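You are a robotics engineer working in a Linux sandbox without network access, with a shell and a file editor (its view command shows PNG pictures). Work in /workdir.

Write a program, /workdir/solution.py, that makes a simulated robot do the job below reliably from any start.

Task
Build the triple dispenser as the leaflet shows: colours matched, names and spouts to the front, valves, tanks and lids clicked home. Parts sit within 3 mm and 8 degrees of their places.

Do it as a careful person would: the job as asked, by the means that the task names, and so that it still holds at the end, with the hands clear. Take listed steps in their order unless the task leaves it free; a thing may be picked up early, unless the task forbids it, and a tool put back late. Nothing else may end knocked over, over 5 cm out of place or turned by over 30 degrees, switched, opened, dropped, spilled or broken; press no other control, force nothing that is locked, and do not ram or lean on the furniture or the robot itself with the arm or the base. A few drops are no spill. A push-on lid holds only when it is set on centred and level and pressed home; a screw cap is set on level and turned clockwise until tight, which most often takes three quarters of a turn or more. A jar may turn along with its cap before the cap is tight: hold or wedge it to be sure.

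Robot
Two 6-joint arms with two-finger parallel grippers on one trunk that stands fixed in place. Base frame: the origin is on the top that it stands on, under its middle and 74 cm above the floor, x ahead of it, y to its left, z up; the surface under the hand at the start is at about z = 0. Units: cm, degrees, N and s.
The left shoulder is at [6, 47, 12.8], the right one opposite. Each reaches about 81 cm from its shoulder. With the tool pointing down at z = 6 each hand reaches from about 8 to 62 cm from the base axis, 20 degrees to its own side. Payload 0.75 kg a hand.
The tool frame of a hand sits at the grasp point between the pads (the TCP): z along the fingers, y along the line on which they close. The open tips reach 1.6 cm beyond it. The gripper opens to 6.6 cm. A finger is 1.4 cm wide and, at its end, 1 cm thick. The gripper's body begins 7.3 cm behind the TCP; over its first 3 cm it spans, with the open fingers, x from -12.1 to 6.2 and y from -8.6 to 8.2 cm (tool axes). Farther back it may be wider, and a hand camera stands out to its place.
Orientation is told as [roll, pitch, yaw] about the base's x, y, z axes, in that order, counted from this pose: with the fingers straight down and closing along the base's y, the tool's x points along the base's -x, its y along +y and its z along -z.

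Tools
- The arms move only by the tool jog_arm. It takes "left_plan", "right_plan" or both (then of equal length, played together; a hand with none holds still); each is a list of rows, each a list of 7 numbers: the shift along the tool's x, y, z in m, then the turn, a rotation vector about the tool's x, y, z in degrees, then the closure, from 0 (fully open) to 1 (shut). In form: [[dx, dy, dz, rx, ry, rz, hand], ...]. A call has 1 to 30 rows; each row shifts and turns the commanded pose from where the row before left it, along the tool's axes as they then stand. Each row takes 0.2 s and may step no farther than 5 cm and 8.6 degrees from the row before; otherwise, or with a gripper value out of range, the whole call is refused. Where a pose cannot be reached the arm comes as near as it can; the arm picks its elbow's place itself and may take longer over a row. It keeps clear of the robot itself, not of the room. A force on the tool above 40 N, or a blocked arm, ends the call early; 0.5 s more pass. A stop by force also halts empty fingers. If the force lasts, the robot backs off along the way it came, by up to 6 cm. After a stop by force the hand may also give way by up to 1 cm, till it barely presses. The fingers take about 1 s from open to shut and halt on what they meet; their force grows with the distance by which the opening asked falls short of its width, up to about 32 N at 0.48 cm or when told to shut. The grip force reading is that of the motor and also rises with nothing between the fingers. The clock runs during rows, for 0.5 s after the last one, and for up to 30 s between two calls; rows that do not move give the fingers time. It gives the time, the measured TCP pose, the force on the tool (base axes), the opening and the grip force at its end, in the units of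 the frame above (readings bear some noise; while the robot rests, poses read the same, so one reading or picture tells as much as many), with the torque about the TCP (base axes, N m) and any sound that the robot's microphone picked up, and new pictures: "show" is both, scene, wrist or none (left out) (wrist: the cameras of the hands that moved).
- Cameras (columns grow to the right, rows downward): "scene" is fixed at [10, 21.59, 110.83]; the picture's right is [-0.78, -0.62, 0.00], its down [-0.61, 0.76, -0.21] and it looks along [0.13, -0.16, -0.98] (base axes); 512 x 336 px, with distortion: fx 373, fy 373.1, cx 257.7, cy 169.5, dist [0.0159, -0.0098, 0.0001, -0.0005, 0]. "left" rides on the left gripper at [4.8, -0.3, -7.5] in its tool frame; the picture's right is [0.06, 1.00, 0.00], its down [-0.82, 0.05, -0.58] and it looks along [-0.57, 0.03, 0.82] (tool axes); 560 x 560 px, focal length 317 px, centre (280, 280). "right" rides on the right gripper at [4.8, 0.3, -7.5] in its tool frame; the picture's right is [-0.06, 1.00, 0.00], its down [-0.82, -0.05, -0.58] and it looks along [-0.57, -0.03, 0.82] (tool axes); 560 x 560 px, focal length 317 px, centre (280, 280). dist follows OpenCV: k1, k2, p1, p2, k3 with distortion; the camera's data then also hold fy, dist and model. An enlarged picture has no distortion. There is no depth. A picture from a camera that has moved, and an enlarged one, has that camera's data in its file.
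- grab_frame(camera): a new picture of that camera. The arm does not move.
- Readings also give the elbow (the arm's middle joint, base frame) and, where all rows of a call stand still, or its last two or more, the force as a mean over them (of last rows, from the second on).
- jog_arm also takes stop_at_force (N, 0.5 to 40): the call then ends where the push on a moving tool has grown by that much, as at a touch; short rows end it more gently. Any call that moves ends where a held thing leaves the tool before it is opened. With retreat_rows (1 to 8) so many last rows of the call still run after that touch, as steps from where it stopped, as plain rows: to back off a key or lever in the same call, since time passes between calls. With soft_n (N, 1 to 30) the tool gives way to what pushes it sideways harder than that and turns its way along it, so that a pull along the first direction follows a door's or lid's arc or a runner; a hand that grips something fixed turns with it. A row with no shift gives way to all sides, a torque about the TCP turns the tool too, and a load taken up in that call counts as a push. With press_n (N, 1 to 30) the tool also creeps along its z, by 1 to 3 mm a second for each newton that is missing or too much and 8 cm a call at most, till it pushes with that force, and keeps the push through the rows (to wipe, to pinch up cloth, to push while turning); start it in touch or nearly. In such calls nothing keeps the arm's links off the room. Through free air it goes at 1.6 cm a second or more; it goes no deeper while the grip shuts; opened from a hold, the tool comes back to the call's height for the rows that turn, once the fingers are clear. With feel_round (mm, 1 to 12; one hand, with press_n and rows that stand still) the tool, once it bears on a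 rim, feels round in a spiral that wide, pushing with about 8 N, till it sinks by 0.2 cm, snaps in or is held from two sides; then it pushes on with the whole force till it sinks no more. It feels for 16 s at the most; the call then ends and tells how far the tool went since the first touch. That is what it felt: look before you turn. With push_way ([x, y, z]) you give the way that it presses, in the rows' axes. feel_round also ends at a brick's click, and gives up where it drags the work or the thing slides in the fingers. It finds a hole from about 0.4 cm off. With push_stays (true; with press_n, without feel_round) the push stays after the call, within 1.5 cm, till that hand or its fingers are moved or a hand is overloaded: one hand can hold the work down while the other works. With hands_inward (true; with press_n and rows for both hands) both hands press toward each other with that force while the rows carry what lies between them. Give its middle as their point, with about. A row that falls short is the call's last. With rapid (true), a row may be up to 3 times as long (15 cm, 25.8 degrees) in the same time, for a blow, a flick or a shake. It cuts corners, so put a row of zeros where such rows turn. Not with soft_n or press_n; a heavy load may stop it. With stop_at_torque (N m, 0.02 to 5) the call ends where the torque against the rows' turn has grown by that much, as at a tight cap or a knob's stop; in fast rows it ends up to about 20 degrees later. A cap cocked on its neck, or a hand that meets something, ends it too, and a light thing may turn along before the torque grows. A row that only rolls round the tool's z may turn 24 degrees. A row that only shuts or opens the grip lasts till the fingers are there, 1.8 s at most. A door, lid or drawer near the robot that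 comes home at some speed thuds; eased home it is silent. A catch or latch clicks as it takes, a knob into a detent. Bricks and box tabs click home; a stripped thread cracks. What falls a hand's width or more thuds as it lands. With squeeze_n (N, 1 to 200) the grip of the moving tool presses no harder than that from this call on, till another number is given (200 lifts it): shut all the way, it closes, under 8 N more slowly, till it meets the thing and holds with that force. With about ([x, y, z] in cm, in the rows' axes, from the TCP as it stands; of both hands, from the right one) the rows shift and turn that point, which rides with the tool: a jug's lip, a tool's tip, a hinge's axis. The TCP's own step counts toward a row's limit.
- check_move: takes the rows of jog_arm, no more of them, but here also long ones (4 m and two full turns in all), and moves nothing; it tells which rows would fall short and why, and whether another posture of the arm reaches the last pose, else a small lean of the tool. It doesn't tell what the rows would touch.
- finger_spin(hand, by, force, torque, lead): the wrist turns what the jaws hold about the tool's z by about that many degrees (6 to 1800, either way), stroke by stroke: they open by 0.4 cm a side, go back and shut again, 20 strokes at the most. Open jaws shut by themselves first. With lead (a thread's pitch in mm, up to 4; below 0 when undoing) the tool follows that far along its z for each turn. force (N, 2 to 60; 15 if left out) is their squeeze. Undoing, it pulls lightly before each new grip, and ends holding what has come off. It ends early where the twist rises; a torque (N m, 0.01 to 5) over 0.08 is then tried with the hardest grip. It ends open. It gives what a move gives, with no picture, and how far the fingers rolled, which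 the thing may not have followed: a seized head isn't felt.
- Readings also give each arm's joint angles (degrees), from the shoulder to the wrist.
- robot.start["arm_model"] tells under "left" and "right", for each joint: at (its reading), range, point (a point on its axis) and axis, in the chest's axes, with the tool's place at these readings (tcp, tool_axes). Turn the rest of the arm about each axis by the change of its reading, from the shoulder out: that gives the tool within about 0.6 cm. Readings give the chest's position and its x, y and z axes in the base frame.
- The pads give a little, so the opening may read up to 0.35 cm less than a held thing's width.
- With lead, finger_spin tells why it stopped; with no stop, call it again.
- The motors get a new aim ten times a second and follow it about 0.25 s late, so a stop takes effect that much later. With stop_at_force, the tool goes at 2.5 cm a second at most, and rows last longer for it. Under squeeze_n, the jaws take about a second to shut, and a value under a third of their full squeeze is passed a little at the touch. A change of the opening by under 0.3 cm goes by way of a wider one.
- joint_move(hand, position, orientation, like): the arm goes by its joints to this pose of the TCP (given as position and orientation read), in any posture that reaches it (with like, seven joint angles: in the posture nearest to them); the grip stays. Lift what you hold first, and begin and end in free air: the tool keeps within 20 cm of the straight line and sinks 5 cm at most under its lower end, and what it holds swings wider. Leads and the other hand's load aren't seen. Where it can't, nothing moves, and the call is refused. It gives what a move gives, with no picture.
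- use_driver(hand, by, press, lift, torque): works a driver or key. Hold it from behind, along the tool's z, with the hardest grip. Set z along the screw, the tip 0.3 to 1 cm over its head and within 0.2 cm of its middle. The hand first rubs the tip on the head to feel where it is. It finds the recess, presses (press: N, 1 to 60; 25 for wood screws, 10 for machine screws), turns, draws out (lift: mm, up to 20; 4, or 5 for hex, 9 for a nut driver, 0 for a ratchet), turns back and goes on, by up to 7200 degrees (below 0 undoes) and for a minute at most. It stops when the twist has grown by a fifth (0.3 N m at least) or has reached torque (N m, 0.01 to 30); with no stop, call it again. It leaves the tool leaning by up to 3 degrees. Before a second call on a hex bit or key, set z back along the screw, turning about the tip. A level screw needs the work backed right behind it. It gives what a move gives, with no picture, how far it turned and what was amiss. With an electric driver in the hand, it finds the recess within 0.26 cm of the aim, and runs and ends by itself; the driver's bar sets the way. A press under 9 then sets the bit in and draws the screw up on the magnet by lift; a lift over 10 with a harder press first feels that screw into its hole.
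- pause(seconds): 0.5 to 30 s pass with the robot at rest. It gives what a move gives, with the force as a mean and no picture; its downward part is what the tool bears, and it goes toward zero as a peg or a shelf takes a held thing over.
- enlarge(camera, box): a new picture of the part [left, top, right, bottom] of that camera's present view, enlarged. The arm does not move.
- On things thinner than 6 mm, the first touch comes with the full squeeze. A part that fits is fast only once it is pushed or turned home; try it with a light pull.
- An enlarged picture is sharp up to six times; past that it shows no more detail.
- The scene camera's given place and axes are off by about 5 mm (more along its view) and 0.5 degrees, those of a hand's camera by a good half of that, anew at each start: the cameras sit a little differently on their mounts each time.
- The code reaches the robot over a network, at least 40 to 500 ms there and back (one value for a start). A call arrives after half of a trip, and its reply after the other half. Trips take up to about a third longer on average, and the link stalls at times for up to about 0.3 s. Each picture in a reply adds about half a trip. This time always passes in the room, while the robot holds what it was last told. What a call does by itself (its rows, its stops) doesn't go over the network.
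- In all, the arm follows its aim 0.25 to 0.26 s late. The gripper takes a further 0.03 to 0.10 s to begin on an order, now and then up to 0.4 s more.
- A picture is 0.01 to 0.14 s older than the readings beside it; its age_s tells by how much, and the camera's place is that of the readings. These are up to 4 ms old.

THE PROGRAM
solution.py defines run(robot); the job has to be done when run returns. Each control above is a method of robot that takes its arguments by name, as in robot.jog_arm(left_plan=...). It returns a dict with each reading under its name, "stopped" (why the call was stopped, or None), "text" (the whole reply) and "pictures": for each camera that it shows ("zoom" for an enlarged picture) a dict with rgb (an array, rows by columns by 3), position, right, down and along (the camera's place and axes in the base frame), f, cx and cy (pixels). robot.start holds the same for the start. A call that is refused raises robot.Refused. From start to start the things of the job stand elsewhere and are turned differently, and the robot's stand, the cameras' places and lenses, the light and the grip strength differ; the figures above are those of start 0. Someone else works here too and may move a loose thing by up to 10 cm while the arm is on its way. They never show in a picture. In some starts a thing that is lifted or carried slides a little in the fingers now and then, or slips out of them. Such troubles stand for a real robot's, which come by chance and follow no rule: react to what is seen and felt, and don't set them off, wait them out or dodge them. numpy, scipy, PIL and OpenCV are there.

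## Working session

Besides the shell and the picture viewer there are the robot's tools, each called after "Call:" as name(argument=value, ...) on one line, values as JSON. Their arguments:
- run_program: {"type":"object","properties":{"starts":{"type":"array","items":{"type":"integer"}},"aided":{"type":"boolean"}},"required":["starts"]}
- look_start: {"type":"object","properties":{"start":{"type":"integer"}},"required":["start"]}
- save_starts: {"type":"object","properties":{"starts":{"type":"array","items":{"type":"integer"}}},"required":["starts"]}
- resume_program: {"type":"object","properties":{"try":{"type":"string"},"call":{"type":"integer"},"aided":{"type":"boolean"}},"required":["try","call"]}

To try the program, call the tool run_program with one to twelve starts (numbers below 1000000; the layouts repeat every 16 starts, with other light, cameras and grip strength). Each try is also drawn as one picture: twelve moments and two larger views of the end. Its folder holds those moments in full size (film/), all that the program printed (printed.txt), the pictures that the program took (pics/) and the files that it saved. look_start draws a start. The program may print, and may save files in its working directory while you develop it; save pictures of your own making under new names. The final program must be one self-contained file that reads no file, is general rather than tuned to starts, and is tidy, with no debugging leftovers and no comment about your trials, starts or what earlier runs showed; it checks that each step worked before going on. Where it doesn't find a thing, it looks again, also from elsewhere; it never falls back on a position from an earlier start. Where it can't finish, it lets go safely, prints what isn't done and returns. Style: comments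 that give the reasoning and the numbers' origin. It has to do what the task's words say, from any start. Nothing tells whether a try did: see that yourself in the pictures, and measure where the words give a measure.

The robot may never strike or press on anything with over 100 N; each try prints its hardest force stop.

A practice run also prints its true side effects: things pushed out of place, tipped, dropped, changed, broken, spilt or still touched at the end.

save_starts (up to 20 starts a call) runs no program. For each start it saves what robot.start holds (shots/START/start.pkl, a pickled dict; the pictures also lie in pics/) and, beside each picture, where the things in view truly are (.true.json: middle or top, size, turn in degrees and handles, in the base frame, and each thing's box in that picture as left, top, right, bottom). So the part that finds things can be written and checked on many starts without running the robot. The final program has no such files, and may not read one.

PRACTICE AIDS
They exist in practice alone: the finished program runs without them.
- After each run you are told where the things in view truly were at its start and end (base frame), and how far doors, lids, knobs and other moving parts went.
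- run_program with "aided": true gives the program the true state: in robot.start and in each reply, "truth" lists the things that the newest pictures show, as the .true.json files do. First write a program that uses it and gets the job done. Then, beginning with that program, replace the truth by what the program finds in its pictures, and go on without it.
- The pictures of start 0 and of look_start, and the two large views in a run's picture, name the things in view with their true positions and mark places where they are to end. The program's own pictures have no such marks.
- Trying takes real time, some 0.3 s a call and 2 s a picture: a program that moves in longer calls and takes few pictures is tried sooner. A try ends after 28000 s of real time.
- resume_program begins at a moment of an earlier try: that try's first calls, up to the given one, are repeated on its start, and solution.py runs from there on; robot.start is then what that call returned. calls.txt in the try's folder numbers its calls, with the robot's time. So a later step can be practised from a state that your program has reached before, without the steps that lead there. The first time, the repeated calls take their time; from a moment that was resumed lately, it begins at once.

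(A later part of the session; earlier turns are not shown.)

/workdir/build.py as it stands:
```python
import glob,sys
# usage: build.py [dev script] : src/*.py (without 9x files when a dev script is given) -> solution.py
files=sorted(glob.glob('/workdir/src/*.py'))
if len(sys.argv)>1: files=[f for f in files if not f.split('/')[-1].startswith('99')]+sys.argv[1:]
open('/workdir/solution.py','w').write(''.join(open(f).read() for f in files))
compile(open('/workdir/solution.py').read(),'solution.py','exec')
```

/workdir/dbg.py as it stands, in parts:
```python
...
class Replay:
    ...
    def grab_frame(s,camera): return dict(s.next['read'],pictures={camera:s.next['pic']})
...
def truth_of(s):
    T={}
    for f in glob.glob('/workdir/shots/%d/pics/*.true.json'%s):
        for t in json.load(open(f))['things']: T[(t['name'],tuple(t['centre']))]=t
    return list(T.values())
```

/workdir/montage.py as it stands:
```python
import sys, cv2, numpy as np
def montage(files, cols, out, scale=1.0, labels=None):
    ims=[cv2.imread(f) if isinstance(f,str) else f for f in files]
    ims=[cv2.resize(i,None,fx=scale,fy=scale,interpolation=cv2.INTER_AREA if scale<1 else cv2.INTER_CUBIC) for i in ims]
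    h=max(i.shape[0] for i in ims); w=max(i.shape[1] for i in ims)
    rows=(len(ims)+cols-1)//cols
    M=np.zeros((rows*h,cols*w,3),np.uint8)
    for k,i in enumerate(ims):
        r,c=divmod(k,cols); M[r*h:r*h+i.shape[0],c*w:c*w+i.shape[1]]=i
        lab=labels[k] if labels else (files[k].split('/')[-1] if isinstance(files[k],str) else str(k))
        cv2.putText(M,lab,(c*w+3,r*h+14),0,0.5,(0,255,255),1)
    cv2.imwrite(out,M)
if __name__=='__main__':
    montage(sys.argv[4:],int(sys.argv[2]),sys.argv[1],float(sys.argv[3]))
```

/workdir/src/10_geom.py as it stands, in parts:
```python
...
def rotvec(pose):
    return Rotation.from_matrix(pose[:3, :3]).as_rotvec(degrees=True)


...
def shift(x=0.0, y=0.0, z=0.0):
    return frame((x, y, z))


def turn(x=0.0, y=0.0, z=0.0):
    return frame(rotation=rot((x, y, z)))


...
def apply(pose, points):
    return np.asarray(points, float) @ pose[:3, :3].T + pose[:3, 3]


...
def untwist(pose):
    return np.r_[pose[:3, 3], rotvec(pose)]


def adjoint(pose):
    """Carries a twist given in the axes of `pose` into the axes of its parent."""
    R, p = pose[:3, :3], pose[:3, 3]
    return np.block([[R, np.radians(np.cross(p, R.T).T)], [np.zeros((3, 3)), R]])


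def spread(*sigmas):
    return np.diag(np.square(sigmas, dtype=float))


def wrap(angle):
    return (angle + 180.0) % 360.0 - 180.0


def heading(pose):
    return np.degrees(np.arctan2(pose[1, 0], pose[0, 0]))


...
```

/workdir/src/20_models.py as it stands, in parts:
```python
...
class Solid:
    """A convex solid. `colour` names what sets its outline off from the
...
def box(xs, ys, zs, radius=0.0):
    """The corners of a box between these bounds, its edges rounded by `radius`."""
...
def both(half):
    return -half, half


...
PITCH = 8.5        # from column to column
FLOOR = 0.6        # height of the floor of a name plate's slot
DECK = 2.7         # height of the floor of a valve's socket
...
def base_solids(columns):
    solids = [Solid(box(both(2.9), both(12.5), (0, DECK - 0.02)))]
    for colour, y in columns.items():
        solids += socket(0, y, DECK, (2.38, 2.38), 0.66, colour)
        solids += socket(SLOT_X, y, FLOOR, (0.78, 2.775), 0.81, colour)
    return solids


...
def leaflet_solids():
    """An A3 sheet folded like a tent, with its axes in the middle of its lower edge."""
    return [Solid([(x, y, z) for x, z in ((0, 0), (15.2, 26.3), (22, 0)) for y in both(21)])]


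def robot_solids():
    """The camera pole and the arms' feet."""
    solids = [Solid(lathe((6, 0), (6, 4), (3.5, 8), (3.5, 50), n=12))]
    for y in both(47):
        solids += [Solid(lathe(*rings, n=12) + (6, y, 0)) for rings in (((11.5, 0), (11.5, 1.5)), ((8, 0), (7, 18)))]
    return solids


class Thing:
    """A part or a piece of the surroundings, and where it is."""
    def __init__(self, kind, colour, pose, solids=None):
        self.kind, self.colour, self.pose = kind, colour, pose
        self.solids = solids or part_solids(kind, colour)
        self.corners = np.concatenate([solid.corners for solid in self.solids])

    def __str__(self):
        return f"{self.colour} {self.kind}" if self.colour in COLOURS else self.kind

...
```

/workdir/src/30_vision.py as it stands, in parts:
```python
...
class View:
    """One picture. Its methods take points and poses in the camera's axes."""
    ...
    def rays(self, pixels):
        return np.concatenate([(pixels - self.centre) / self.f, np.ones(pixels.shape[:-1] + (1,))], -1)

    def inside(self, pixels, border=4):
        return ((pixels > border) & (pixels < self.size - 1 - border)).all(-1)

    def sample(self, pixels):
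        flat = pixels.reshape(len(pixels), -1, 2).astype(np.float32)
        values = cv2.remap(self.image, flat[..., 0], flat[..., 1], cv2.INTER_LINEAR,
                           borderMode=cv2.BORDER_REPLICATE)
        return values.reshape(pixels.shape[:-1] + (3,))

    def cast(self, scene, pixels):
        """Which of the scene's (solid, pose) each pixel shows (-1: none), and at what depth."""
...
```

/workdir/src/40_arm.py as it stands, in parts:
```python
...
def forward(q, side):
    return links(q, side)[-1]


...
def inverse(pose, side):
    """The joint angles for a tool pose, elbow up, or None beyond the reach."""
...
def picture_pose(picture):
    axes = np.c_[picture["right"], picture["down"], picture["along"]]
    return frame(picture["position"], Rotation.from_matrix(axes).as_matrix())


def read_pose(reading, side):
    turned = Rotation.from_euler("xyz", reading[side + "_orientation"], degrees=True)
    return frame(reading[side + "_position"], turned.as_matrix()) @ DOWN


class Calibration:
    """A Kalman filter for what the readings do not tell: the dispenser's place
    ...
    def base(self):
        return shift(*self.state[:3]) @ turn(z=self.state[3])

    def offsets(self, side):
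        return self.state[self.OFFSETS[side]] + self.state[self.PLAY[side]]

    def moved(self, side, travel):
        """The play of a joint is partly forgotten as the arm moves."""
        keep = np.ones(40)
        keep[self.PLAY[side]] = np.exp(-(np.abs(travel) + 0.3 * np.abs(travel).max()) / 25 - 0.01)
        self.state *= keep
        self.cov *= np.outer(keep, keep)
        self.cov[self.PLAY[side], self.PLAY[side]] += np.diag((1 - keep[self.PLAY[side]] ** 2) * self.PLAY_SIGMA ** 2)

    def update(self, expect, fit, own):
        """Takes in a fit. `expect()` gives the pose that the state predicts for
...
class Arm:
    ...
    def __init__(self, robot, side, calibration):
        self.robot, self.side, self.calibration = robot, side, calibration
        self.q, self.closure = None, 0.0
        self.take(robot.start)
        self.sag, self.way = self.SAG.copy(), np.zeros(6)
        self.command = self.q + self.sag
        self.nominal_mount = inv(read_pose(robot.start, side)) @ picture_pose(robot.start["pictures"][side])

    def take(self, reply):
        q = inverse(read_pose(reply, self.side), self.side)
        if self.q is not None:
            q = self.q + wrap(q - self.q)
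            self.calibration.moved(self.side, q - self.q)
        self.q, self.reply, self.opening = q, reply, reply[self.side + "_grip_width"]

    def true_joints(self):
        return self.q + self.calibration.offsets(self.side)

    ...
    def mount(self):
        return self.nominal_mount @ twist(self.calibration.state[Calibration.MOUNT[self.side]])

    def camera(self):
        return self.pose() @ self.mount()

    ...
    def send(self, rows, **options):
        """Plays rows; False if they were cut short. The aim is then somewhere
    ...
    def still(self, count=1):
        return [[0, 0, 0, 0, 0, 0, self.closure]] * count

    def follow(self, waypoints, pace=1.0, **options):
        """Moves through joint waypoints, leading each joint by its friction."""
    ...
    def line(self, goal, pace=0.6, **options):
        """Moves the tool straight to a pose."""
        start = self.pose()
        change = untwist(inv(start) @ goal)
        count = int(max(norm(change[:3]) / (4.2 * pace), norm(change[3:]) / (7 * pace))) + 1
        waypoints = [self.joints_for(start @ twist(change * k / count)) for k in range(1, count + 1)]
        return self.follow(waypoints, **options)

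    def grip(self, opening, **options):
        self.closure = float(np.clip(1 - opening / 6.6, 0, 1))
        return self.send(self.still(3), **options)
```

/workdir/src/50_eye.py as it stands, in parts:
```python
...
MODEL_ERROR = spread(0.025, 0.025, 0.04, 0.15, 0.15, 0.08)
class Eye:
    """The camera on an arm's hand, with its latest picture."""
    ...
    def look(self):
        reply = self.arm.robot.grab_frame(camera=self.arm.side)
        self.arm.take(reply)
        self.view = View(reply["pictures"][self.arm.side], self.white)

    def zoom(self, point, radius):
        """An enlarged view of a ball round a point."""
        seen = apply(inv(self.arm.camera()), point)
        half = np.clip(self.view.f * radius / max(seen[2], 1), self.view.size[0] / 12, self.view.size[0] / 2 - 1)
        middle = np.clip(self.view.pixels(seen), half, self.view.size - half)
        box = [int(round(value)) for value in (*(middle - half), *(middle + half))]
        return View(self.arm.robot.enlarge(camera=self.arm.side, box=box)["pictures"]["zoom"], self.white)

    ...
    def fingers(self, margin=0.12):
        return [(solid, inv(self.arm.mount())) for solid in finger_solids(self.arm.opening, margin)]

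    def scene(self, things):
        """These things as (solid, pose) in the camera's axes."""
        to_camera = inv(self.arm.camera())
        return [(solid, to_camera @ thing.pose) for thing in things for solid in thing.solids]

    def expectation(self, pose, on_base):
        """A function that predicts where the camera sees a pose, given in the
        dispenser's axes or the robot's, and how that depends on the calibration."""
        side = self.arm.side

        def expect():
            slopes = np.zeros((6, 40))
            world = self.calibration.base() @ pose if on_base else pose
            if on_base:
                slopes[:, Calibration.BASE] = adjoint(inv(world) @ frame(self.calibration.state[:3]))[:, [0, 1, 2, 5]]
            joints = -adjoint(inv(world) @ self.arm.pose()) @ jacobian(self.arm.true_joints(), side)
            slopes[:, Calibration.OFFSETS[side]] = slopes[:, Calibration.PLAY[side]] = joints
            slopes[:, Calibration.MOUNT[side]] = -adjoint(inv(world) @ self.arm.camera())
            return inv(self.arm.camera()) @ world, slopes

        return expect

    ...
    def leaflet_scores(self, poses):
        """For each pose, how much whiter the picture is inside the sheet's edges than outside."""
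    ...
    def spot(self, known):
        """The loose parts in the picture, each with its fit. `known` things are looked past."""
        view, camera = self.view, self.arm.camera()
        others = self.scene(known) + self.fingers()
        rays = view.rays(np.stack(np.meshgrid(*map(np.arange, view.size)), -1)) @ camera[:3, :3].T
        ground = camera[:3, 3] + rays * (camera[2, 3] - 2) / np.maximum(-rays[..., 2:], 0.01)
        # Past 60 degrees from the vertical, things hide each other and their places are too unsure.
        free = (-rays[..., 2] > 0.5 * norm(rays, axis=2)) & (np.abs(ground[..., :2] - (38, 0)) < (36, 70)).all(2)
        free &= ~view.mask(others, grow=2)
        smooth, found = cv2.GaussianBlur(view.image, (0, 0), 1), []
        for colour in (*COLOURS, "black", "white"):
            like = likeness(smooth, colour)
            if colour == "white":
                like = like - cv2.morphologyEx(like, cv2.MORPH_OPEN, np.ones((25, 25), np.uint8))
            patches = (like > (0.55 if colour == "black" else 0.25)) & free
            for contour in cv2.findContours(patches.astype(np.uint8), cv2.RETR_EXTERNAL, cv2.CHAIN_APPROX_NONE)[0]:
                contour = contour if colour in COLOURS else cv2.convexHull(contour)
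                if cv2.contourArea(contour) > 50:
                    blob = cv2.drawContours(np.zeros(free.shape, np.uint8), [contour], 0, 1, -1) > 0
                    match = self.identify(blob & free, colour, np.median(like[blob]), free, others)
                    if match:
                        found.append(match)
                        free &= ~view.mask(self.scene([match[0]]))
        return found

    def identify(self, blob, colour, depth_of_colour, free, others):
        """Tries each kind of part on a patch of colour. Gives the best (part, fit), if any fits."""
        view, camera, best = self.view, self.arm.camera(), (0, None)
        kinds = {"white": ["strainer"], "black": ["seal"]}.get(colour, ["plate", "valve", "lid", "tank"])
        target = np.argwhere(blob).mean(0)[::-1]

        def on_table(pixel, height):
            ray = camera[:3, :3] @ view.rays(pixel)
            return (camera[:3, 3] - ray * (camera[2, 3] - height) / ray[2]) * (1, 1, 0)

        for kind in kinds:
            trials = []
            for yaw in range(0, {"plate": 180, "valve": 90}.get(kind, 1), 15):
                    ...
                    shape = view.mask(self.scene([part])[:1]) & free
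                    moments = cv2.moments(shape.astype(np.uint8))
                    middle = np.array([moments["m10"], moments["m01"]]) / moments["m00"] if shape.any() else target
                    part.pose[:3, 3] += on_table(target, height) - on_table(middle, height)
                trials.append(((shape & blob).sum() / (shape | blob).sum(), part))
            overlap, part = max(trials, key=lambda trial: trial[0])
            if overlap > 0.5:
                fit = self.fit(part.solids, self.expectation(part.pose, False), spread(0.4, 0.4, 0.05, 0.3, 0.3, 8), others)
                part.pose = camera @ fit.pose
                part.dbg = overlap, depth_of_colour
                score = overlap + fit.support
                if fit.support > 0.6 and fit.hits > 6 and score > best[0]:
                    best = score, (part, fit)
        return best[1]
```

```bash
cd /workdir && python3 - <<'E'
s=open('src/50_eye.py').read()
s=s.replace("                part.dbg = overlap, depth_of_colour\n","")
s=s.replace('''        kinds = {"white": ["strainer"], "black": ["seal"]}.get(colour, ["plate", "valve", "lid", "tank"])
''','''        # The table shows through a tank, which leaves it little more than half the colour.
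        kinds = ["tank"] * (depth_of_colour < 0.9) + ["plate", "valve", "lid"] * (depth_of_colour > 0.6)
        kinds = {"white": ["strainer"], "black": ["seal"]}.get(colour, kinds)
''')
s=s.replace("self.identify(blob & free, colour, np.median(like[blob]), free, others)","self.identify(blob & free, colour, float(np.median(like[blob])), free, others)")
s=s.replace('''                part.pose = camera @ fit.pose
''','''                part.pose, part.evidence = camera @ fit.pose, fit.hits * fit.support * overlap ** 2
''')
s=s.replace("best = score, (part, fit)","best = score, part").replace("self.scene([match[0]])","self.scene([match])")
s=s.replace("The loose parts in the picture, each with its fit.","The loose parts in the picture.").replace("Gives the best (part, fit), if any fits.","Gives the part that fits best, if any does.")
s+='''
    def read_front(self, part, others):
        """Looks closely for a plate's name or a valve's spout. If the picture
        tells, turns the part's pose so that they face its front and returns True."""
        if part.kind == "plate" and abs(self.facing(part)) < 0.33:
            return False
        view = self.zoom(part.middle(), 6)
        others = self.scene(others) + self.fingers()
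        fit = self.fit(part.solids, self.expectation(part.pose, False), spread(0.15, 0.15, 0.05, 0.3, 0.3, 3), others, view)
        if fit.support < 0.6:
            return False

        def visible(points, pose):
            """The pixels of those of the points that nothing hides."""
            seen = apply(pose, points)
            pixels = view.pixels(seen)
            depth = view.cast([(solid, pose) for solid in part.solids[:2]] + others, pixels)[1]
            return pixels[view.inside(pixels) & (depth > seen[:, 2] - 0.1)]

        if part.kind == "plate":
            away = 0 if self.facing(part) > 0 else 180
            grid = [(-0.7, y, z) for y in np.linspace(-1.6, 1.6, 50) for z in np.linspace(0.8, 1.6, 12)]
            pixels = visible(grid, fit.pose @ turn(z=away))
            if len(pixels) < len(grid) / 2:
                return False
            # White letters lift the colour's weakest channel well above that of the bare face.
            weakest = view.sample(pixels[:, None]).min(2)
            lettered = (weakest > 1.5 * np.percentile(weakest, 20) + 0.03).mean()
            part.dbg = lettered, view, pixels
            if 0.03 < lettered < 0.1:
                return False
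            yaw = away if lettered >= 0.1 else away + 180
        else:
            # Polished metal mirrors light and dark in streaks, where the table is even.
            light = np.log(cv2.GaussianBlur(view.image.mean(2), (0, 0), 1.5) + 0.1)
            streaks = np.hypot(*np.gradient(light)) * view.f / fit.pose[2, 3]
            grid = [(x, y, 1.5) for x in np.linspace(-4.6, -3, 16) for y in np.linspace(-0.4, 0.4, 7)]
            shares = []
            for yaw in range(0, 360, 90):
                columns, rows = visible(grid, fit.pose @ turn(z=yaw)).astype(int).T
                shares.append((streaks[rows, columns] > 1.0).mean() if len(rows) > 25 else np.nan)
            shares = np.array(shares)
            part.dbg = shares, view, np.zeros((0, 2))
            if (shares > 0.35).sum() != 1 or (shares > 0.2).sum() != 1:
                return False
            yaw = 90 * np.nanargmax(shares)
        part.pose, part.front_known = part.pose @ turn(z=yaw), True
        return True

    def facing(self, part):
        """The cosine between a part's front and the way to the camera."""
        way = self.arm.camera()[:3, 3] - part.middle()
        return -part.pose[:3, 0] @ way / norm(way)
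'''
open('src/50_eye.py','w').write(s)
s=open('src/20_models.py').read()
s=s.replace('''        self.corners = np.concatenate([solid.corners for solid in self.solids])
''','''        self.corners = np.concatenate([solid.corners for solid in self.solids])
        self.front_known = kind not in ("plate", "valve")
        self.evidence = 0.0
''')
s=s.replace("    solids = [Solid(box(both(2.9), both(12.5), (0, DECK - 0.02)))]","    solids = [Solid(box(both(2.9), both(12.5), (0, DECK - 0.02))), Solid(box((-10.8, 2.9), both(12.5), (0, FLOOR - 0.02)))]")
s=s.replace("((0, 0), (15.2, 26.3), (22, 0))","((0, 0), (15.2, 26.3), (16, 0))")
open('src/20_models.py','w').write(s)
E
cat > src/70_scene.py <<'E'


# ---------------------------------------------------------------------------
# The workbench: what is where, and moving and looking among it.
# ---------------------------------------------------------------------------

class Trouble(Exception):
    """A step did not go as meant, and may be tried again."""


STEPS = ("plate", "valve", "seal", "tank", "strainer", "lid")    # the leaflet's steps 2 to 7
PLAIN = {"seal": "black", "strainer": "white"}                   # these fit any column
MIRROR = {"left": 1, "right": -1}


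def tool_at(x, y, z, yaw=0.0, tilt=0.0):
    return shift(x, y, z) @ turn(z=yaw) @ turn(y=tilt) @ DOWN


class Bench:
    def __init__(self, robot):
        self.calibration = Calibration()
        self.arms = {side: Arm(robot, side, self.calibration) for side in SHOULDERS}
        self.eyes = {side: Eye(arm) for side, arm in self.arms.items()}
        self.surroundings = [Thing("robot", None, np.eye(4), robot_solids())]
        self.columns = {}       # colour -> y in the dispenser's axes
        self.fitted = []        # parts on the dispenser, in its axes
        self.loose = []         # parts on the table
        self.held = None        # the part in a hand, in the tool's axes
        self.parked = set()

    def dispenser(self, parts=None):
        solids = base_solids(self.columns)
        for part in self.fitted if parts is None else parts:
            solids += [Solid(apply(part.pose, s.corners), s.colour, s.hole) for s in part.solids]
        return Thing("dispenser", None, self.calibration.base(), solids)

    def fixed(self):
        return self.surroundings + ([self.dispenser()] if self.columns else [])

    def things(self, but=None):
        return self.fixed() + [part for part in self.loose if part is not but]

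    def travel(self, side, goal):
        """Brings a hand to a pose by a clear way, with the other hand out of it."""
        for other in set(SHOULDERS) - {side} - self.parked:
            self.park(other)
        self.parked.discard(side)
        self.cross(side, goal)

    def park(self, side):
        self.cross(side, tool_at(27, 47 * MIRROR[side], 23))
        self.parked.add(side)

    def cross(self, side, goal):
        arm = self.arms[side]
        points = hand_points(round(arm.opening, 1))
        if self.held:
            points = np.r_[points, apply(self.held.pose, self.held.corners[::3])]
        path = find_path(Room(self.things()), side, arm.pose(), goal, points)
        if path is None:
            raise Trouble("there is no clear way")
        if not arm.follow([q - self.calibration.offsets(side) for q in path]):
            raise Trouble(f"the {side} arm was stopped: {arm.reply['stopped']}")

    def look_at(self, point, distance, sides, yaws=range(0, 360, 30), tilts=(0, -15, -30), dislike=lambda camera: 0.0):
        """Takes a picture with a point in the part of it that the fingers leave
        free, from the nearest vantage that suits. Gives the eye, or None."""
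        room, best = Room(self.things()), (np.inf, None, None)
        for side, yaw, tilt in itertools.product(sides, yaws, tilts):
            arm = self.arms[side]
            ray = self.eyes[side].view.rays(np.array([280.0, 115.0]))
            pose = tool_at(0, 0, 0, yaw, tilt)
            pose[:3, 3] = point - apply(pose @ arm.mount(), ray / norm(ray) * distance)
            q = inverse(pose, side)
            cost = posture_cost(q) + dislike(pose @ arm.mount())
            if cost < best[0]:
                cost += np.abs(q - arm.q).max() / 150 + (side in self.parked)
                gap, lowest = room.clearance(q, side, hand_points(6.6))
                if cost < best[0] and gap > 2 and lowest > 4:
                    best = cost, side, pose
        _, side, pose = best
        if side:
            self.travel(side, pose)
            self.eyes[side].look()
        return self.eyes.get(side)

    def calibrate(self, eye, least=80):
        """Fits the dispenser in the eye's picture, and so learns where the hand truly is."""
        expect = eye.expectation(np.eye(4), True)
        others = eye.scene(self.loose) + eye.fingers() + eye.carried(self.held)
        fit = eye.fit(self.dispenser().solids, expect, MODEL_ERROR, others)
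        good = fit.support > 0.55 and fit.hits >= least
        if good:
            self.calibration.update(expect, fit, MODEL_ERROR)
        return good

    def find_dispenser(self):
        for side, x, y in (("left", 26, 11), ("left", 32, 2), ("left", 32, 24), ("right", 28, -12), ("left", 20, 18)):
            self.travel(side, tool_at(x, y, 26))
            eye = self.eyes[side]
            eye.look()
            score, pose, order = eye.find_dispenser()
            if score > 1.7:
                self.calibration.state[Calibration.BASE] = *pose[:3, 3], heading(pose)
                self.columns = dict(zip(order, (PITCH, 0.0, -PITCH)))
                if self.calibrate(eye, 200):
                    return eye
                self.columns = {}
        raise Trouble("the dispenser's base is not to be seen")

    def find_leaflet(self, eye):
        """It stands behind the dispenser and is about as tall as the hands are high."""
        poses = self.calibration.base() @ np.array([
            shift(x, y) @ turn(z=yaw) for yaw in range(-12, 13, 2) for x in np.arange(8, 32, 0.5) for y in range(-16, 17)])
        scores = eye.leaflet_scores(poses)
        middle = apply(self.calibration.base(), (20, 0, 0))
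        for distance in (40, 46):
            eye = self.look_at(middle, distance, [eye.arm.side], yaws=(-30, 0, 30), tilts=(-30, -40),
                               dislike=lambda camera: abs(camera[1, 3] - middle[1]) / 5) or eye
            scores += eye.leaflet_scores(poses)
            if scores.max() > 12:
                self.surroundings.append(Thing("leaflet", None, poses[scores.argmax()], leaflet_solids()))
                return

    def calibrate_arm(self, side):
        """Three views with the wrist turned differently tell the joints' offsets apart."""
        middle = apply(self.calibration.base(), (-4, 0, 2))
        for yaw, distance in ((20, 28), (80, 24), (-40, 23)):
            yaws = [-MIRROR[side] * (yaw + change) for change in (0, 15, 30)]
            eye = self.look_at(middle, distance, [side], yaws, dislike=lambda camera: 0.0)
            if eye:
                self.calibrate(eye)

    def survey(self, side, sightings):
        """Looks over one side of the table in overlapping strips."""
        eye, middle = self.eyes[side], self.calibration.state[1] + 11 * MIRROR[side]
        outer = 40 * MIRROR[side]
        for x, y, z, tilt in ((18, middle, 28, 0), (29, middle, 28, 0), (36, middle, 25, -16),
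                              (42, outer, 27, -12), (32, outer, 30, 0), (20, outer * 0.85, 30, 0)):
            options = (tool_at(x, y + MIRROR[side] * more, z, 0, tilt) for more in range(0, 30, 3))
            pose = next((pose for pose in options if posture_cost(inverse(pose, side)) < 1.6), None)
            if pose is not None:
                self.travel(side, pose)
                eye.look()
                self.notice(eye, sightings)

    def notice(self, eye, sightings):
        """Adds the picture's parts to the sightings, and keeps as the loose
        parts those with the most evidence: one in each place, three of a kind."""
        for seen in eye.spot(self.fixed()):
            part = next((part for part in sightings if str(part) == str(seen) and norm(part.middle() - seen.middle()) < 2), None)
            if part is None:
                sightings.append(seen)
                part = seen
            else:
                if seen.evidence > part.evidence:
                    part.shift_to(seen.pose)
                part.evidence = max(part.evidence, seen.evidence) + 0.3 * min(part.evidence, seen.evidence)
            if not part.front_known and seen.evidence > 15:
                eye.read_front(part, self.things(but=part))
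        self.loose = []
        for part in sorted(sightings, key=lambda part: -part.evidence):
            alike = sum(str(other) == str(part) for other in self.loose + self.fitted)
            if alike < (3 if part.kind in PLAIN else 1) and all(norm((part.middle() - other.middle())[:2]) > 2.5 for other in self.loose):
                self.loose.append(part)
E
python3 - <<'E'
s=open('/workdir/src/20_models.py').read()
s+='''
    def shift_to(self, pose):
        """Takes on a better pose, keeping its front the way that it was known."""
        step = {"plate": 180, "valve": 90}.get(self.kind, 360)
        self.pose = max((pose @ turn(z=yaw) for yaw in range(0, 360, step)), key=lambda option: option[:3, 0] @ self.pose[:3, 0])
'''
open('/workdir/src/20_models.py','w').write(s)
s=open('/workdir/src/50_eye.py').read()
s=s.replace('''    def expectation(self''','''    def carried(self, part):
        """The same for a part in this hand, whose pose is in the tool's axes."""
        return [(solid, inv(self.arm.mount()) @ part.pose) for solid in part.solids] if part else []

    def expectation(self''')
open('/workdir/src/50_eye.py','w').write(s)
E
cat > dev/dlib.py <<'E'

import pickle, time, traceback
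np.set_printoptions(precision=2, suppress=True, linewidth=190)
def bgr(view): return np.clip(view.image[:,:,::-1]*160,0,255).astype(np.uint8).copy()
def overlay(view,fit):
    im=bgr(view)
    for s in fit.solids:
        Q=apply(fit.pose,s.corners)
        if Q[:,2].min()>.3 and s.colour: cv2.polylines(im,[(cv2.convexHull(view.pixels(Q).astype(np.float32))*16).astype(np.int32)],True,(0,0,255),1,cv2.LINE_AA,4)
    for t,ok in zip(fit.targets,fit.on_edge): cv2.circle(im,tuple(int(round(a)) for a in t),1,(0,255,255) if ok else (255,0,255),-1)
    return im
E
cat > dev/e5.py <<'E'
def run(robot):
    t0=time.process_time()
    rf=Eye.read_front; N=[0]
    def read_front(self,part,others):
        part.dbg=None; r=rf(self,part,others)
        if part.dbg:
            N[0]+=1; im=bgr(part.dbg[1])
            for u in part.dbg[2][::7]: cv2.circle(im,tuple(int(a) for a in u),1,(0,255,255),-1)
            cv2.putText(im,'%s %s'%(np.round(part.dbg[0],2),r),(5,550),0,1,(0,0,255),2); cv2.imwrite('f%02d.jpg'%N[0],im)
        return r
    Eye.read_front=read_front
    b=Bench(robot); eye=b.find_dispenser(); b.find_leaflet(eye); S=[]
    for side in('left','right'):
        b.calibrate_arm(side); b.survey(side,S)
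    print('base',b.calibration.state[:4],'leaflet',len(b.surroundings),'n',len(b.loose),len(S),'unknown fronts',[str(p) for p in b.loose if not p.front_known],'cpu %.0f'%(time.process_time()-t0),'clock',b.arms['right'].reply['clock'])
    for p in b.loose+S: p.dbg=None
    pickle.dump(dict(state=b.calibration.state,cov=b.calibration.cov,columns=b.columns,leaflet=b.surroundings[-1].pose,loose=[(p.kind,p.colour,p.pose,p.front_known,p.evidence) for p in b.loose],S=[(p.kind,p.colour,p.pose,p.front_known,p.evidence) for p in S]),open('world.pkl','wb'))
E
python3 build.py dev/dlib.py dev/e5.py
```

```text
(no output)
```

Call:
run_program(starts=[12], aided=true)

```text
start 12: the program crashed; ended at 7 s after 3 calls; force stops 0; side effects: none; picture: runs/007_start12/film.png
truly, at the start (base frame, cm): name plate middle [17.5, 3.0, 1.2], turned -28.0 degrees; rubber seal middle [25.0, 48.5, 0.5], turned 35.0 degrees; strainer middle [50.3, 24.6, 1.5], turned -146.0 degrees; name plate middle [54.1, -11.5, 1.2], turned -109.0 degrees; rubber seal middle [43.5, 23.2, 0.5], turned -110.0 degrees; strainer middle [45.4, 1.8, 1.5], turned -66.0 degrees; name plate middle [23.6, -10.6, 1.2], turned -144.0 degrees; rubber seal middle [21.0, 21.3, 0.5], turned -178.0 degrees; strainer middle [35.1, -21.1, 1.5], turned -72.0 degrees; dosing valve middle [21.7, 37.0, 2.6], turned -4.0 degrees; dispenser tank middle [57.3, 36.2, 4.0], turned -86.0 degrees; tank lid middle [50.7, -29.9, 1.2], turned -25.0 degrees; dosing valve middle [30.9, 30.5, 2.6], turned -103.0 degrees; dispenser tank middle [54.5, 47.3, 4.0], turned -63.0 degrees; tank lid middle [31.9, -9.7, 1.2], turned -67.0 degrees; dosing valve middle [30.3, 39.6, 2.6], turned -79.0 degrees
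truly, at the end (base frame, cm): name plate middle [17.5, 3.0, 1.2], turned -28.0 degrees; strainer middle [50.3, 24.6, 1.5], turned -146.0 degrees; name plate middle [54.1, -11.5, 1.2], turned -109.0 degrees; rubber seal middle [43.5, 23.2, 0.5], turned -110.0 degrees; strainer middle [45.4, 1.8, 1.5], turned -66.0 degrees; name plate middle [23.6, -10.6, 1.2], turned -144.0 degrees; rubber seal middle [21.0, 21.3, 0.5], turned -178.0 degrees; strainer middle [35.1, -21.1, 1.5], turned -72.0 degrees; dosing valve middle [21.7, 37.0, 2.6], turned -4.0 degrees; dispenser tank middle [57.3, 36.2, 4.0], turned -86.0 degrees; tank lid middle [50.7, -29.9, 1.2], turned -25.0 degrees; dosing valve middle [30.9, 30.5, 2.6], turned -103.0 degrees; dispenser tank middle [54.5, 47.3, 4.0], turned -63.0 degrees; tank lid middle [31.9, -9.7, 1.2], turned -67.0 degrees; dosing valve middle [30.3, 39.6, 2.6], turned -79.0 degrees; dispenser tank middle [40.8, 31.5, 4.0], turned -126.0 degrees
Traceback (most recent call last):
  File "solution.py", line 1240, in run
    b=Bench(robot); eye=b.find_dispenser(); b.find_leaflet(eye); S=[]
                        ~~~~~~~~~~~~~~~~^^
  File "solution.py", line 1153, in find_dispenser
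    eye.look()
    ~~~~~~~~^^
  File "solution.py", line 661, in look
    self.arm.take(reply)
    ~~~~~~~~~~~~~^^^^^^^
  File "solution.py", line 554, in take
    q = inverse(read_pose(reply, self.side), self.side)
                ~~~~~~~~~^^^^^^^^^^^^^^^^^^
  File "solution.py", line 489, in read_pose
    turned = Rotation.from_euler("xyz", reading[side + "_orientation"], degrees=True)
                                        ~~~~~~~^^^^^^^^^^^^^^^^^^^^^^^
KeyError: 'left_orientation'
```

```bash
cd /workdir && python3 - <<'E'
s=open('src/40_arm.py').read()
s=s.replace('''    def take(self, reply):
        q = inverse(read_pose(reply, self.side), self.side)
        if self.q is not None:
            q = self.q + wrap(q - self.q)
            self.calibration.moved(self.side, q - self.q)
        self.q, self.reply, self.opening = q, reply, reply[self.side + "_grip_width"]
''','''    def take(self, reply):
        self.reply, self.opening = reply, reply[self.side + "_grip_width"]
        self.is_read_at(read_pose(reply, self.side))

    def is_read_at(self, pose):
        travel = wrap(inverse(pose, self.side) - self.q)
        self.calibration.moved(self.side, travel)
        self.q = self.q + travel
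''')
s=s.replace("self.q, self.closure = None, 0.0","self.q, self.closure = inverse(read_pose(robot.start, side), side), 0.0")
open('src/40_arm.py','w').write(s)
s=open('src/50_eye.py').read()
s=s.replace('''        reply = self.arm.robot.grab_frame(camera=self.arm.side)
        self.arm.take(reply)
        self.view = View(reply["pictures"][self.arm.side], self.white)
''','''        picture = self.arm.robot.grab_frame(camera=self.arm.side)["pictures"][self.arm.side]
        self.arm.is_read_at(picture_pose(picture) @ inv(self.arm.nominal_mount))
        self.view = View(picture, self.white)
''')
open('src/50_eye.py','w').write(s)
E
python3 build.py dev/dlib.py dev/e5.py
```

```text
(no output)
```

Call:
run_program(starts=[12], aided=true)

```text
start 12: the program ran to its end; ended at 73 s after 46 calls; force stops 0; side effects: none; picture: runs/008_start12/film.png
truly, at the start (base frame, cm): name plate middle [17.5, 3.0, 1.2], turned -28.0 degrees; rubber seal middle [25.0, 48.5, 0.5], turned 35.0 degrees; strainer middle [50.3, 24.6, 1.5], turned -146.0 degrees; name plate middle [54.1, -11.5, 1.2], turned -109.0 degrees; rubber seal middle [43.5, 23.2, 0.5], turned -110.0 degrees; strainer middle [45.4, 1.8, 1.5], turned -66.0 degrees; name plate middle [23.6, -10.6, 1.2], turned -144.0 degrees; rubber seal middle [21.0, 21.3, 0.5], turned -178.0 degrees; strainer middle [35.1, -21.1, 1.5], turned -72.0 degrees; dosing valve middle [21.7, 37.0, 2.6], turned -4.0 degrees; dispenser tank middle [57.3, 36.2, 4.0], turned -86.0 degrees; tank lid middle [50.7, -29.9, 1.2], turned -25.0 degrees; dosing valve middle [30.9, 30.5, 2.6], turned -103.0 degrees; dispenser tank middle [54.5, 47.3, 4.0], turned -63.0 degrees; tank lid middle [31.9, -9.7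, 1.2], turned -67.0 degrees; dosing valve middle [30.3, 39.6, 2.6], turned -79.0 degrees
truly, at the end (base frame, cm): name plate middle [17.5, 3.0, 1.2], turned -28.0 degrees; rubber seal middle [25.0, 48.5, 0.5], turned 35.0 degrees; strainer middle [50.3, 24.6, 1.5], turned -146.0 degrees; name plate middle [54.1, -11.5, 1.2], turned -109.0 degrees; rubber seal middle [43.5, 23.2, 0.5], turned -110.0 degrees; strainer middle [45.4, 1.8, 1.5], turned -66.0 degrees; name plate middle [23.6, -10.6, 1.2], turned -144.0 degrees; rubber seal middle [21.0, 21.3, 0.5], turned -178.0 degrees; strainer middle [35.1, -21.1, 1.5], turned -72.0 degrees; dosing valve middle [21.7, 37.0, 2.6], turned -4.0 degrees; dispenser tank middle [57.3, 36.2, 4.0], turned -86.0 degrees; tank lid middle [50.7, -29.9, 1.2], turned -25.0 degrees; dosing valve middle [30.9, 30.5, 2.6], turned -103.0 degrees; dispenser tank middle [54.5, 47.3, 4.0], turned -63.0 degrees; tank lid middle [31.9, -9.7, 1.2], turned -67.0 degrees; dosing valve middle [30.3, 39.6, 2.6], turned -79.0 degrees
base [36.29  9.79 -0.04 -0.54] leaflet 2 n 18 23 unknown fronts [] cpu 28 clock 73.0
```

```bash
cd /workdir && cat > chk.py <<'E'
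from dbg import *
NAME={'plate':'name plate','seal':'rubber seal','strainer':'strainer','valve':'dosing valve','tank':'dispenser tank','lid':'tank lid'}
for r in sys.argv[1:]:
    W=pickle.load(open(r+'/world.pkl','rb')); s=int(r.split('start')[-1]); TR=truth_of(s); E=[];bad=[]
    for k,c,P,fk,ev in W['loose']:
        m=P@shift(-1.3 if k=='valve' else 0); d,i=min((norm(np.array(x['centre'][:2])-m[:2,3]),i) for i,x in enumerate(TR))
        if d<1.5 and TR[i]['name']==NAME[k]:
            E.append(np.r_[m[:2,3]-TR[i]['centre'][:2],m[2,3]])
            if k in('plate','valve'):
                e=wrap(heading(P)+180-(TR[i]['yaw']-90))
                if abs(e)>5 or not fk: bad.append((k,c,round(e),fk))
        else: bad.append((k,c,P[:2,3].round().tolist(),round(ev)))
    print(s,len(W['loose']),np.mean(E,0),np.std(E,0),bad,'minev %.0f'%min(x[4] for x in W['loose']),'rejected',[(x[0],round(x[4])) for x in W['S'] if not any(y[2] is x[2] for y in W['loose'])])
E
python3 chk.py runs/008_start12; python3 montage.py v/a.png 5 0.55 runs/008_start12/f*.jpg
```

```text
12 18 [-0.37 -0.61 -0.11] [0.33 0.44 0.14] [('tank', 'orange', [41.0, 31.0], 81), ('lid', 'orange', [43.0, -8.0], 52)] minev 25 rejected [('plate', 13), ('plate', 5), ('plate', 4), ('strainer', 14), ('seal', 2)]
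```

View /workdir/v/a.png

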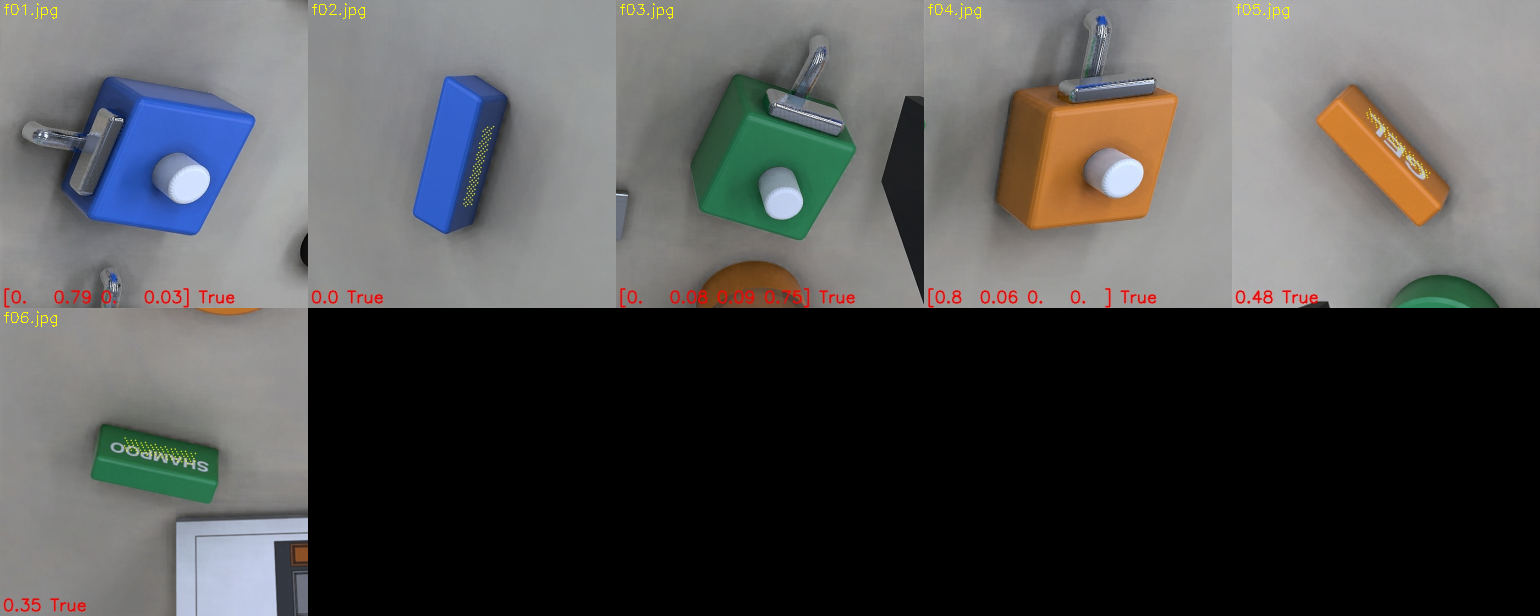

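```bash
cd /workdir && sed -i 's/for z in np.linspace(0.8, 1.6, 12)/for z in np.linspace(1.1, 1.9, 12)/' src/50_eye.py
cat > src/80_job.py <<'E'


# ---------------------------------------------------------------------------
# The job.
# ---------------------------------------------------------------------------

# Where each kind of part ends: its x and z in the dispenser's axes, and how far it goes in.
SEATS = {"plate": (SLOT_X, FLOOR, 0.81), "valve": (0, DECK, 0.66), "seal": (0, DECK + 3.6, 1.6),
         "tank": (0, DECK + 3.6, 1.6), "strainer": (0, DECK + 9.6, 2.0), "lid": (0, DECK + 10.3, 2.4)}


class Job(Bench):
    def settle(self, arm, pose, tolerance=0.06, **options):
        """Moves straight to a pose and corrects what friction leaves over."""
        for _ in range(3):
            if not arm.line(pose, **options):
                raise Trouble(f"the {arm.side} hand met something: {arm.reply['stopped']}")
            if norm((pose[:3, 3] - arm.pose()[:3, 3]) * (1, 1, 0.5)) < tolerance:
                break

    def measure(self, eye, part, doubt):
        """Fits a loose part again in a new picture; False if it is not there."""
        eye.look()
        expect, own = eye.expectation(part.pose, False), spread(doubt, doubt, 0.05, 0.3, 0.3, 8 * doubt)
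        fit = eye.fit(part.solids, expect, own, eye.scene(self.things(but=part)) + eye.fingers())
        if fit.support < 0.6 or fit.hits < 15:
            return False
        self.calibration.update(expect, fit, own + MODEL_ERROR * 4)
        seen = eye.arm.camera() @ fit.pose
        part.pose = shift(*seen[:3, 3]) @ turn(z=heading(seen))
        return True

    def pick(self, part, move):
        arm, eye, hold = self.arms[move.side], self.eyes[move.side], HOLDS[part.kind]
        arm.closure = 1 - hold.opening / 6.6
        high = max(CRUISE + 0.5 - hold.height + hold.depth, HOVER + 2)
        self.travel(move.side, forward(lifted(part.pose @ move.grasp, high, move.side), move.side))
        if not self.measure(eye, part, 0.7):
            raise Trouble(f"the {part} is not where it was")
        arm.line(shift(z=HOVER) @ part.pose @ move.grasp)
        if not self.measure(eye, part, 0.25):
            raise Trouble(f"the {part} is not where it was")
        self.settle(arm, shift(z=HOVER / 2) @ part.pose @ move.grasp, 0.3)
        self.settle(arm, part.pose @ move.grasp, 0.15)
        arm.grip(0)
        if abs(arm.opening - hold.width) > 0.5:
            raise Trouble(f"the fingers did not close on the {part}")
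        self.loose.remove(part)
        part.pose = inv(arm.pose()) @ part.pose
        part.pose[1, 3] = 0
        self.held = part
        arm.line(shift(z=HOVER) @ arm.pose())

    def measure_held(self, eye, slide=0.2, pivot=2.5):
        """Fits the part in the hand. The fingers fix its place between them,
        but it may slide along the pads or pivot on them."""
        part, pinch = self.held, shift(z=TIP - HOLDS[self.held.kind].depth)
        carry = adjoint(inv(part.pose) @ pinch)
        own = carry @ spread(slide, 0.05, slide, 0.7, pivot, 0.7) @ carry.T
        pose = inv(eye.arm.mount()) @ part.pose
        fit = eye.fit(part.solids, lambda: (pose, np.zeros((6, 40))), own, eye.scene(self.things()) + eye.fingers())
        if fit.support > 0.5:
            part.pose = eye.arm.mount() @ fit.pose
        return fit

    def seat(self, kind, column):
        x, z, _ = SEATS[kind]
        return shift(x, self.columns[column], z)
E
cat > dev/e6.py <<'E'
def run(robot):
    b=Job(robot); eye=b.find_dispenser(); b.find_leaflet(eye); S=[]
    for side in('left','right'):
        b.calibrate_arm(side); b.survey(side,S)
    print('base',b.calibration.state[:4],'n',len(b.loose))
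    N=[0]; fit0=Eye.fit; pend=[]
    def fit(self,solids,expect,own,others,view=None,start=None):
        p0=expect()[0]; f=fit0(self,solids,expect,own,others,view,start); N[0]+=1
        cv2.imwrite('o%03d.jpg'%N[0],overlay(view or self.view,f)); print('   fit',N[0],len(solids),f.seen,'%.2f'%f.support,untwist(inv(p0)@f.pose),np.sqrt(np.diag(f.cov)))
        return f
    Eye.fit=fit
    def say(arm,t,goal):
        r=arm.reply; h=arm.side; P=inv(goal)@arm.pose()@b.held.pose if b.held else inv(goal)@arm.pose()
        print(t,'t%.0f'%r['clock'],P[:3,3],rotvec(P)[:2],'F',r[h+'_contact_force'],r.get(h+'_mean force'),'w',arm.opening,r['stopped'] or '',{k:v for k,v in r.items() if 'sound' in k or 'micro' in k or 'heard' in k} or '', [l for l in r['text'].split('\n') if 'click' in l or 'thud' in l] or '')
    room=Room(b.things()); best=None
    for col in COLOURS:
        plan=[]
        for kind in STEPS:
            goal=b.calibration.base()@b.seat(kind,col)
            ms=[(best_move(Room(b.things(but=p)),p,p.pose,goal),p) for p in b.loose if p.kind==kind and p.colour in(col,'black','white')]
            plan.append(min(ms,key=lambda m:m[0].cost))
        c=sum(min(m.cost,20) for m,p in plan); print(col,[(m.side,round(m.cost,1)) for m,p in plan])
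        if best is None or c<best[0]: best=c,col,plan
    _,col,plan=best
    for _,part in plan:
        kind=part.kind; seat=b.seat(kind,col); move=best_move(Room(b.things(but=part)),part,part.pose,b.calibration.base()@seat)
        if move.side is None: print('no move',kind); continue
        print('==',part,move.side,rotvec(move.grasp@inv(DOWN)),heading(move.goal@move.grasp@inv(DOWN)))
        arm,eye=b.arms[move.side],b.eyes[move.side]; local=inv(b.calibration.base())@move.goal; G=lambda: b.calibration.base()@local
        p0=part.pose; b.pick(part,move); print('picked w',arm.opening,untwist(part.pose@move.grasp))
        eye.look(); b.measure_held(eye)
        entry=SEATS[kind][2]
        b.travel(move.side,shift(z=entry+2.5)@G()@inv(part.pose)); say(arm,'hover',G())
        for h in (entry+2.5,entry+1.2,entry+.5):
            if h<entry+2: b.settle(arm,shift(z=h)@G()@inv(part.pose),.08); say(arm,'at',G())
            eye.look(); b.calibrate(eye,40); b.measure_held(eye,.1,1); say(arm,'seen',G())
        b.settle(arm,shift(z=entry+.3)@G()@inv(part.pose),.06); say(arm,'ready',G())
        h=entry+.3; start=arm.command.copy(); T0=forward(start,arm.side); z0=None
        for k in range(22):
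            h-=.25
            arm.send(arm.rows([inverse(shift(z=h-entry-.3)@T0,arm.side)],1)+arm.still(2)); say(arm,'  %.2f'%h,G())
            r=arm.reply
            if r['stopped'] or r[arm.side+'_contact_force'][2]>28: break
        eye.look(); b.calibrate(eye,40); b.measure_held(eye,.2,2); say(arm,'pressed',G())
        arm.send(arm.rows([inverse(shift(z=.1+(inv(G())@arm.pose()@part.pose)[2,3]-entry-.3)@T0,arm.side)],1)+arm.still(2)); say(arm,'eased',G())
        part.pose=inv(b.calibration.base())@arm.pose()@part.pose; b.held=None
        arm.grip(min(HOLDS[kind].width+1.2,6.6)); arm.line(shift(z=5)@arm.pose()); arm.grip(6.6)
        eye.look(); b.calibrate(eye,40); ex=eye.expectation(part.pose,True)
        f=eye.fit(part.solids,ex,spread(.2,.2,.3,2,2,2),eye.scene(b.things())+eye.fingers())
        part.pose=inv(b.calibration.base())@arm.camera()@f.pose; print('placed',untwist(inv(local)@part.pose)); b.fitted.append(part)
    b.look_at(apply(b.calibration.base(),(0,b.columns[col],9)),22,[arm.side],tilts=(-60,-50)); b.eyes[arm.side].zoom(apply(b.calibration.base(),(0,b.columns[col],9)),9)
E
python3 build.py dev/dlib.py dev/e6.py
```

```text
(no output)
```

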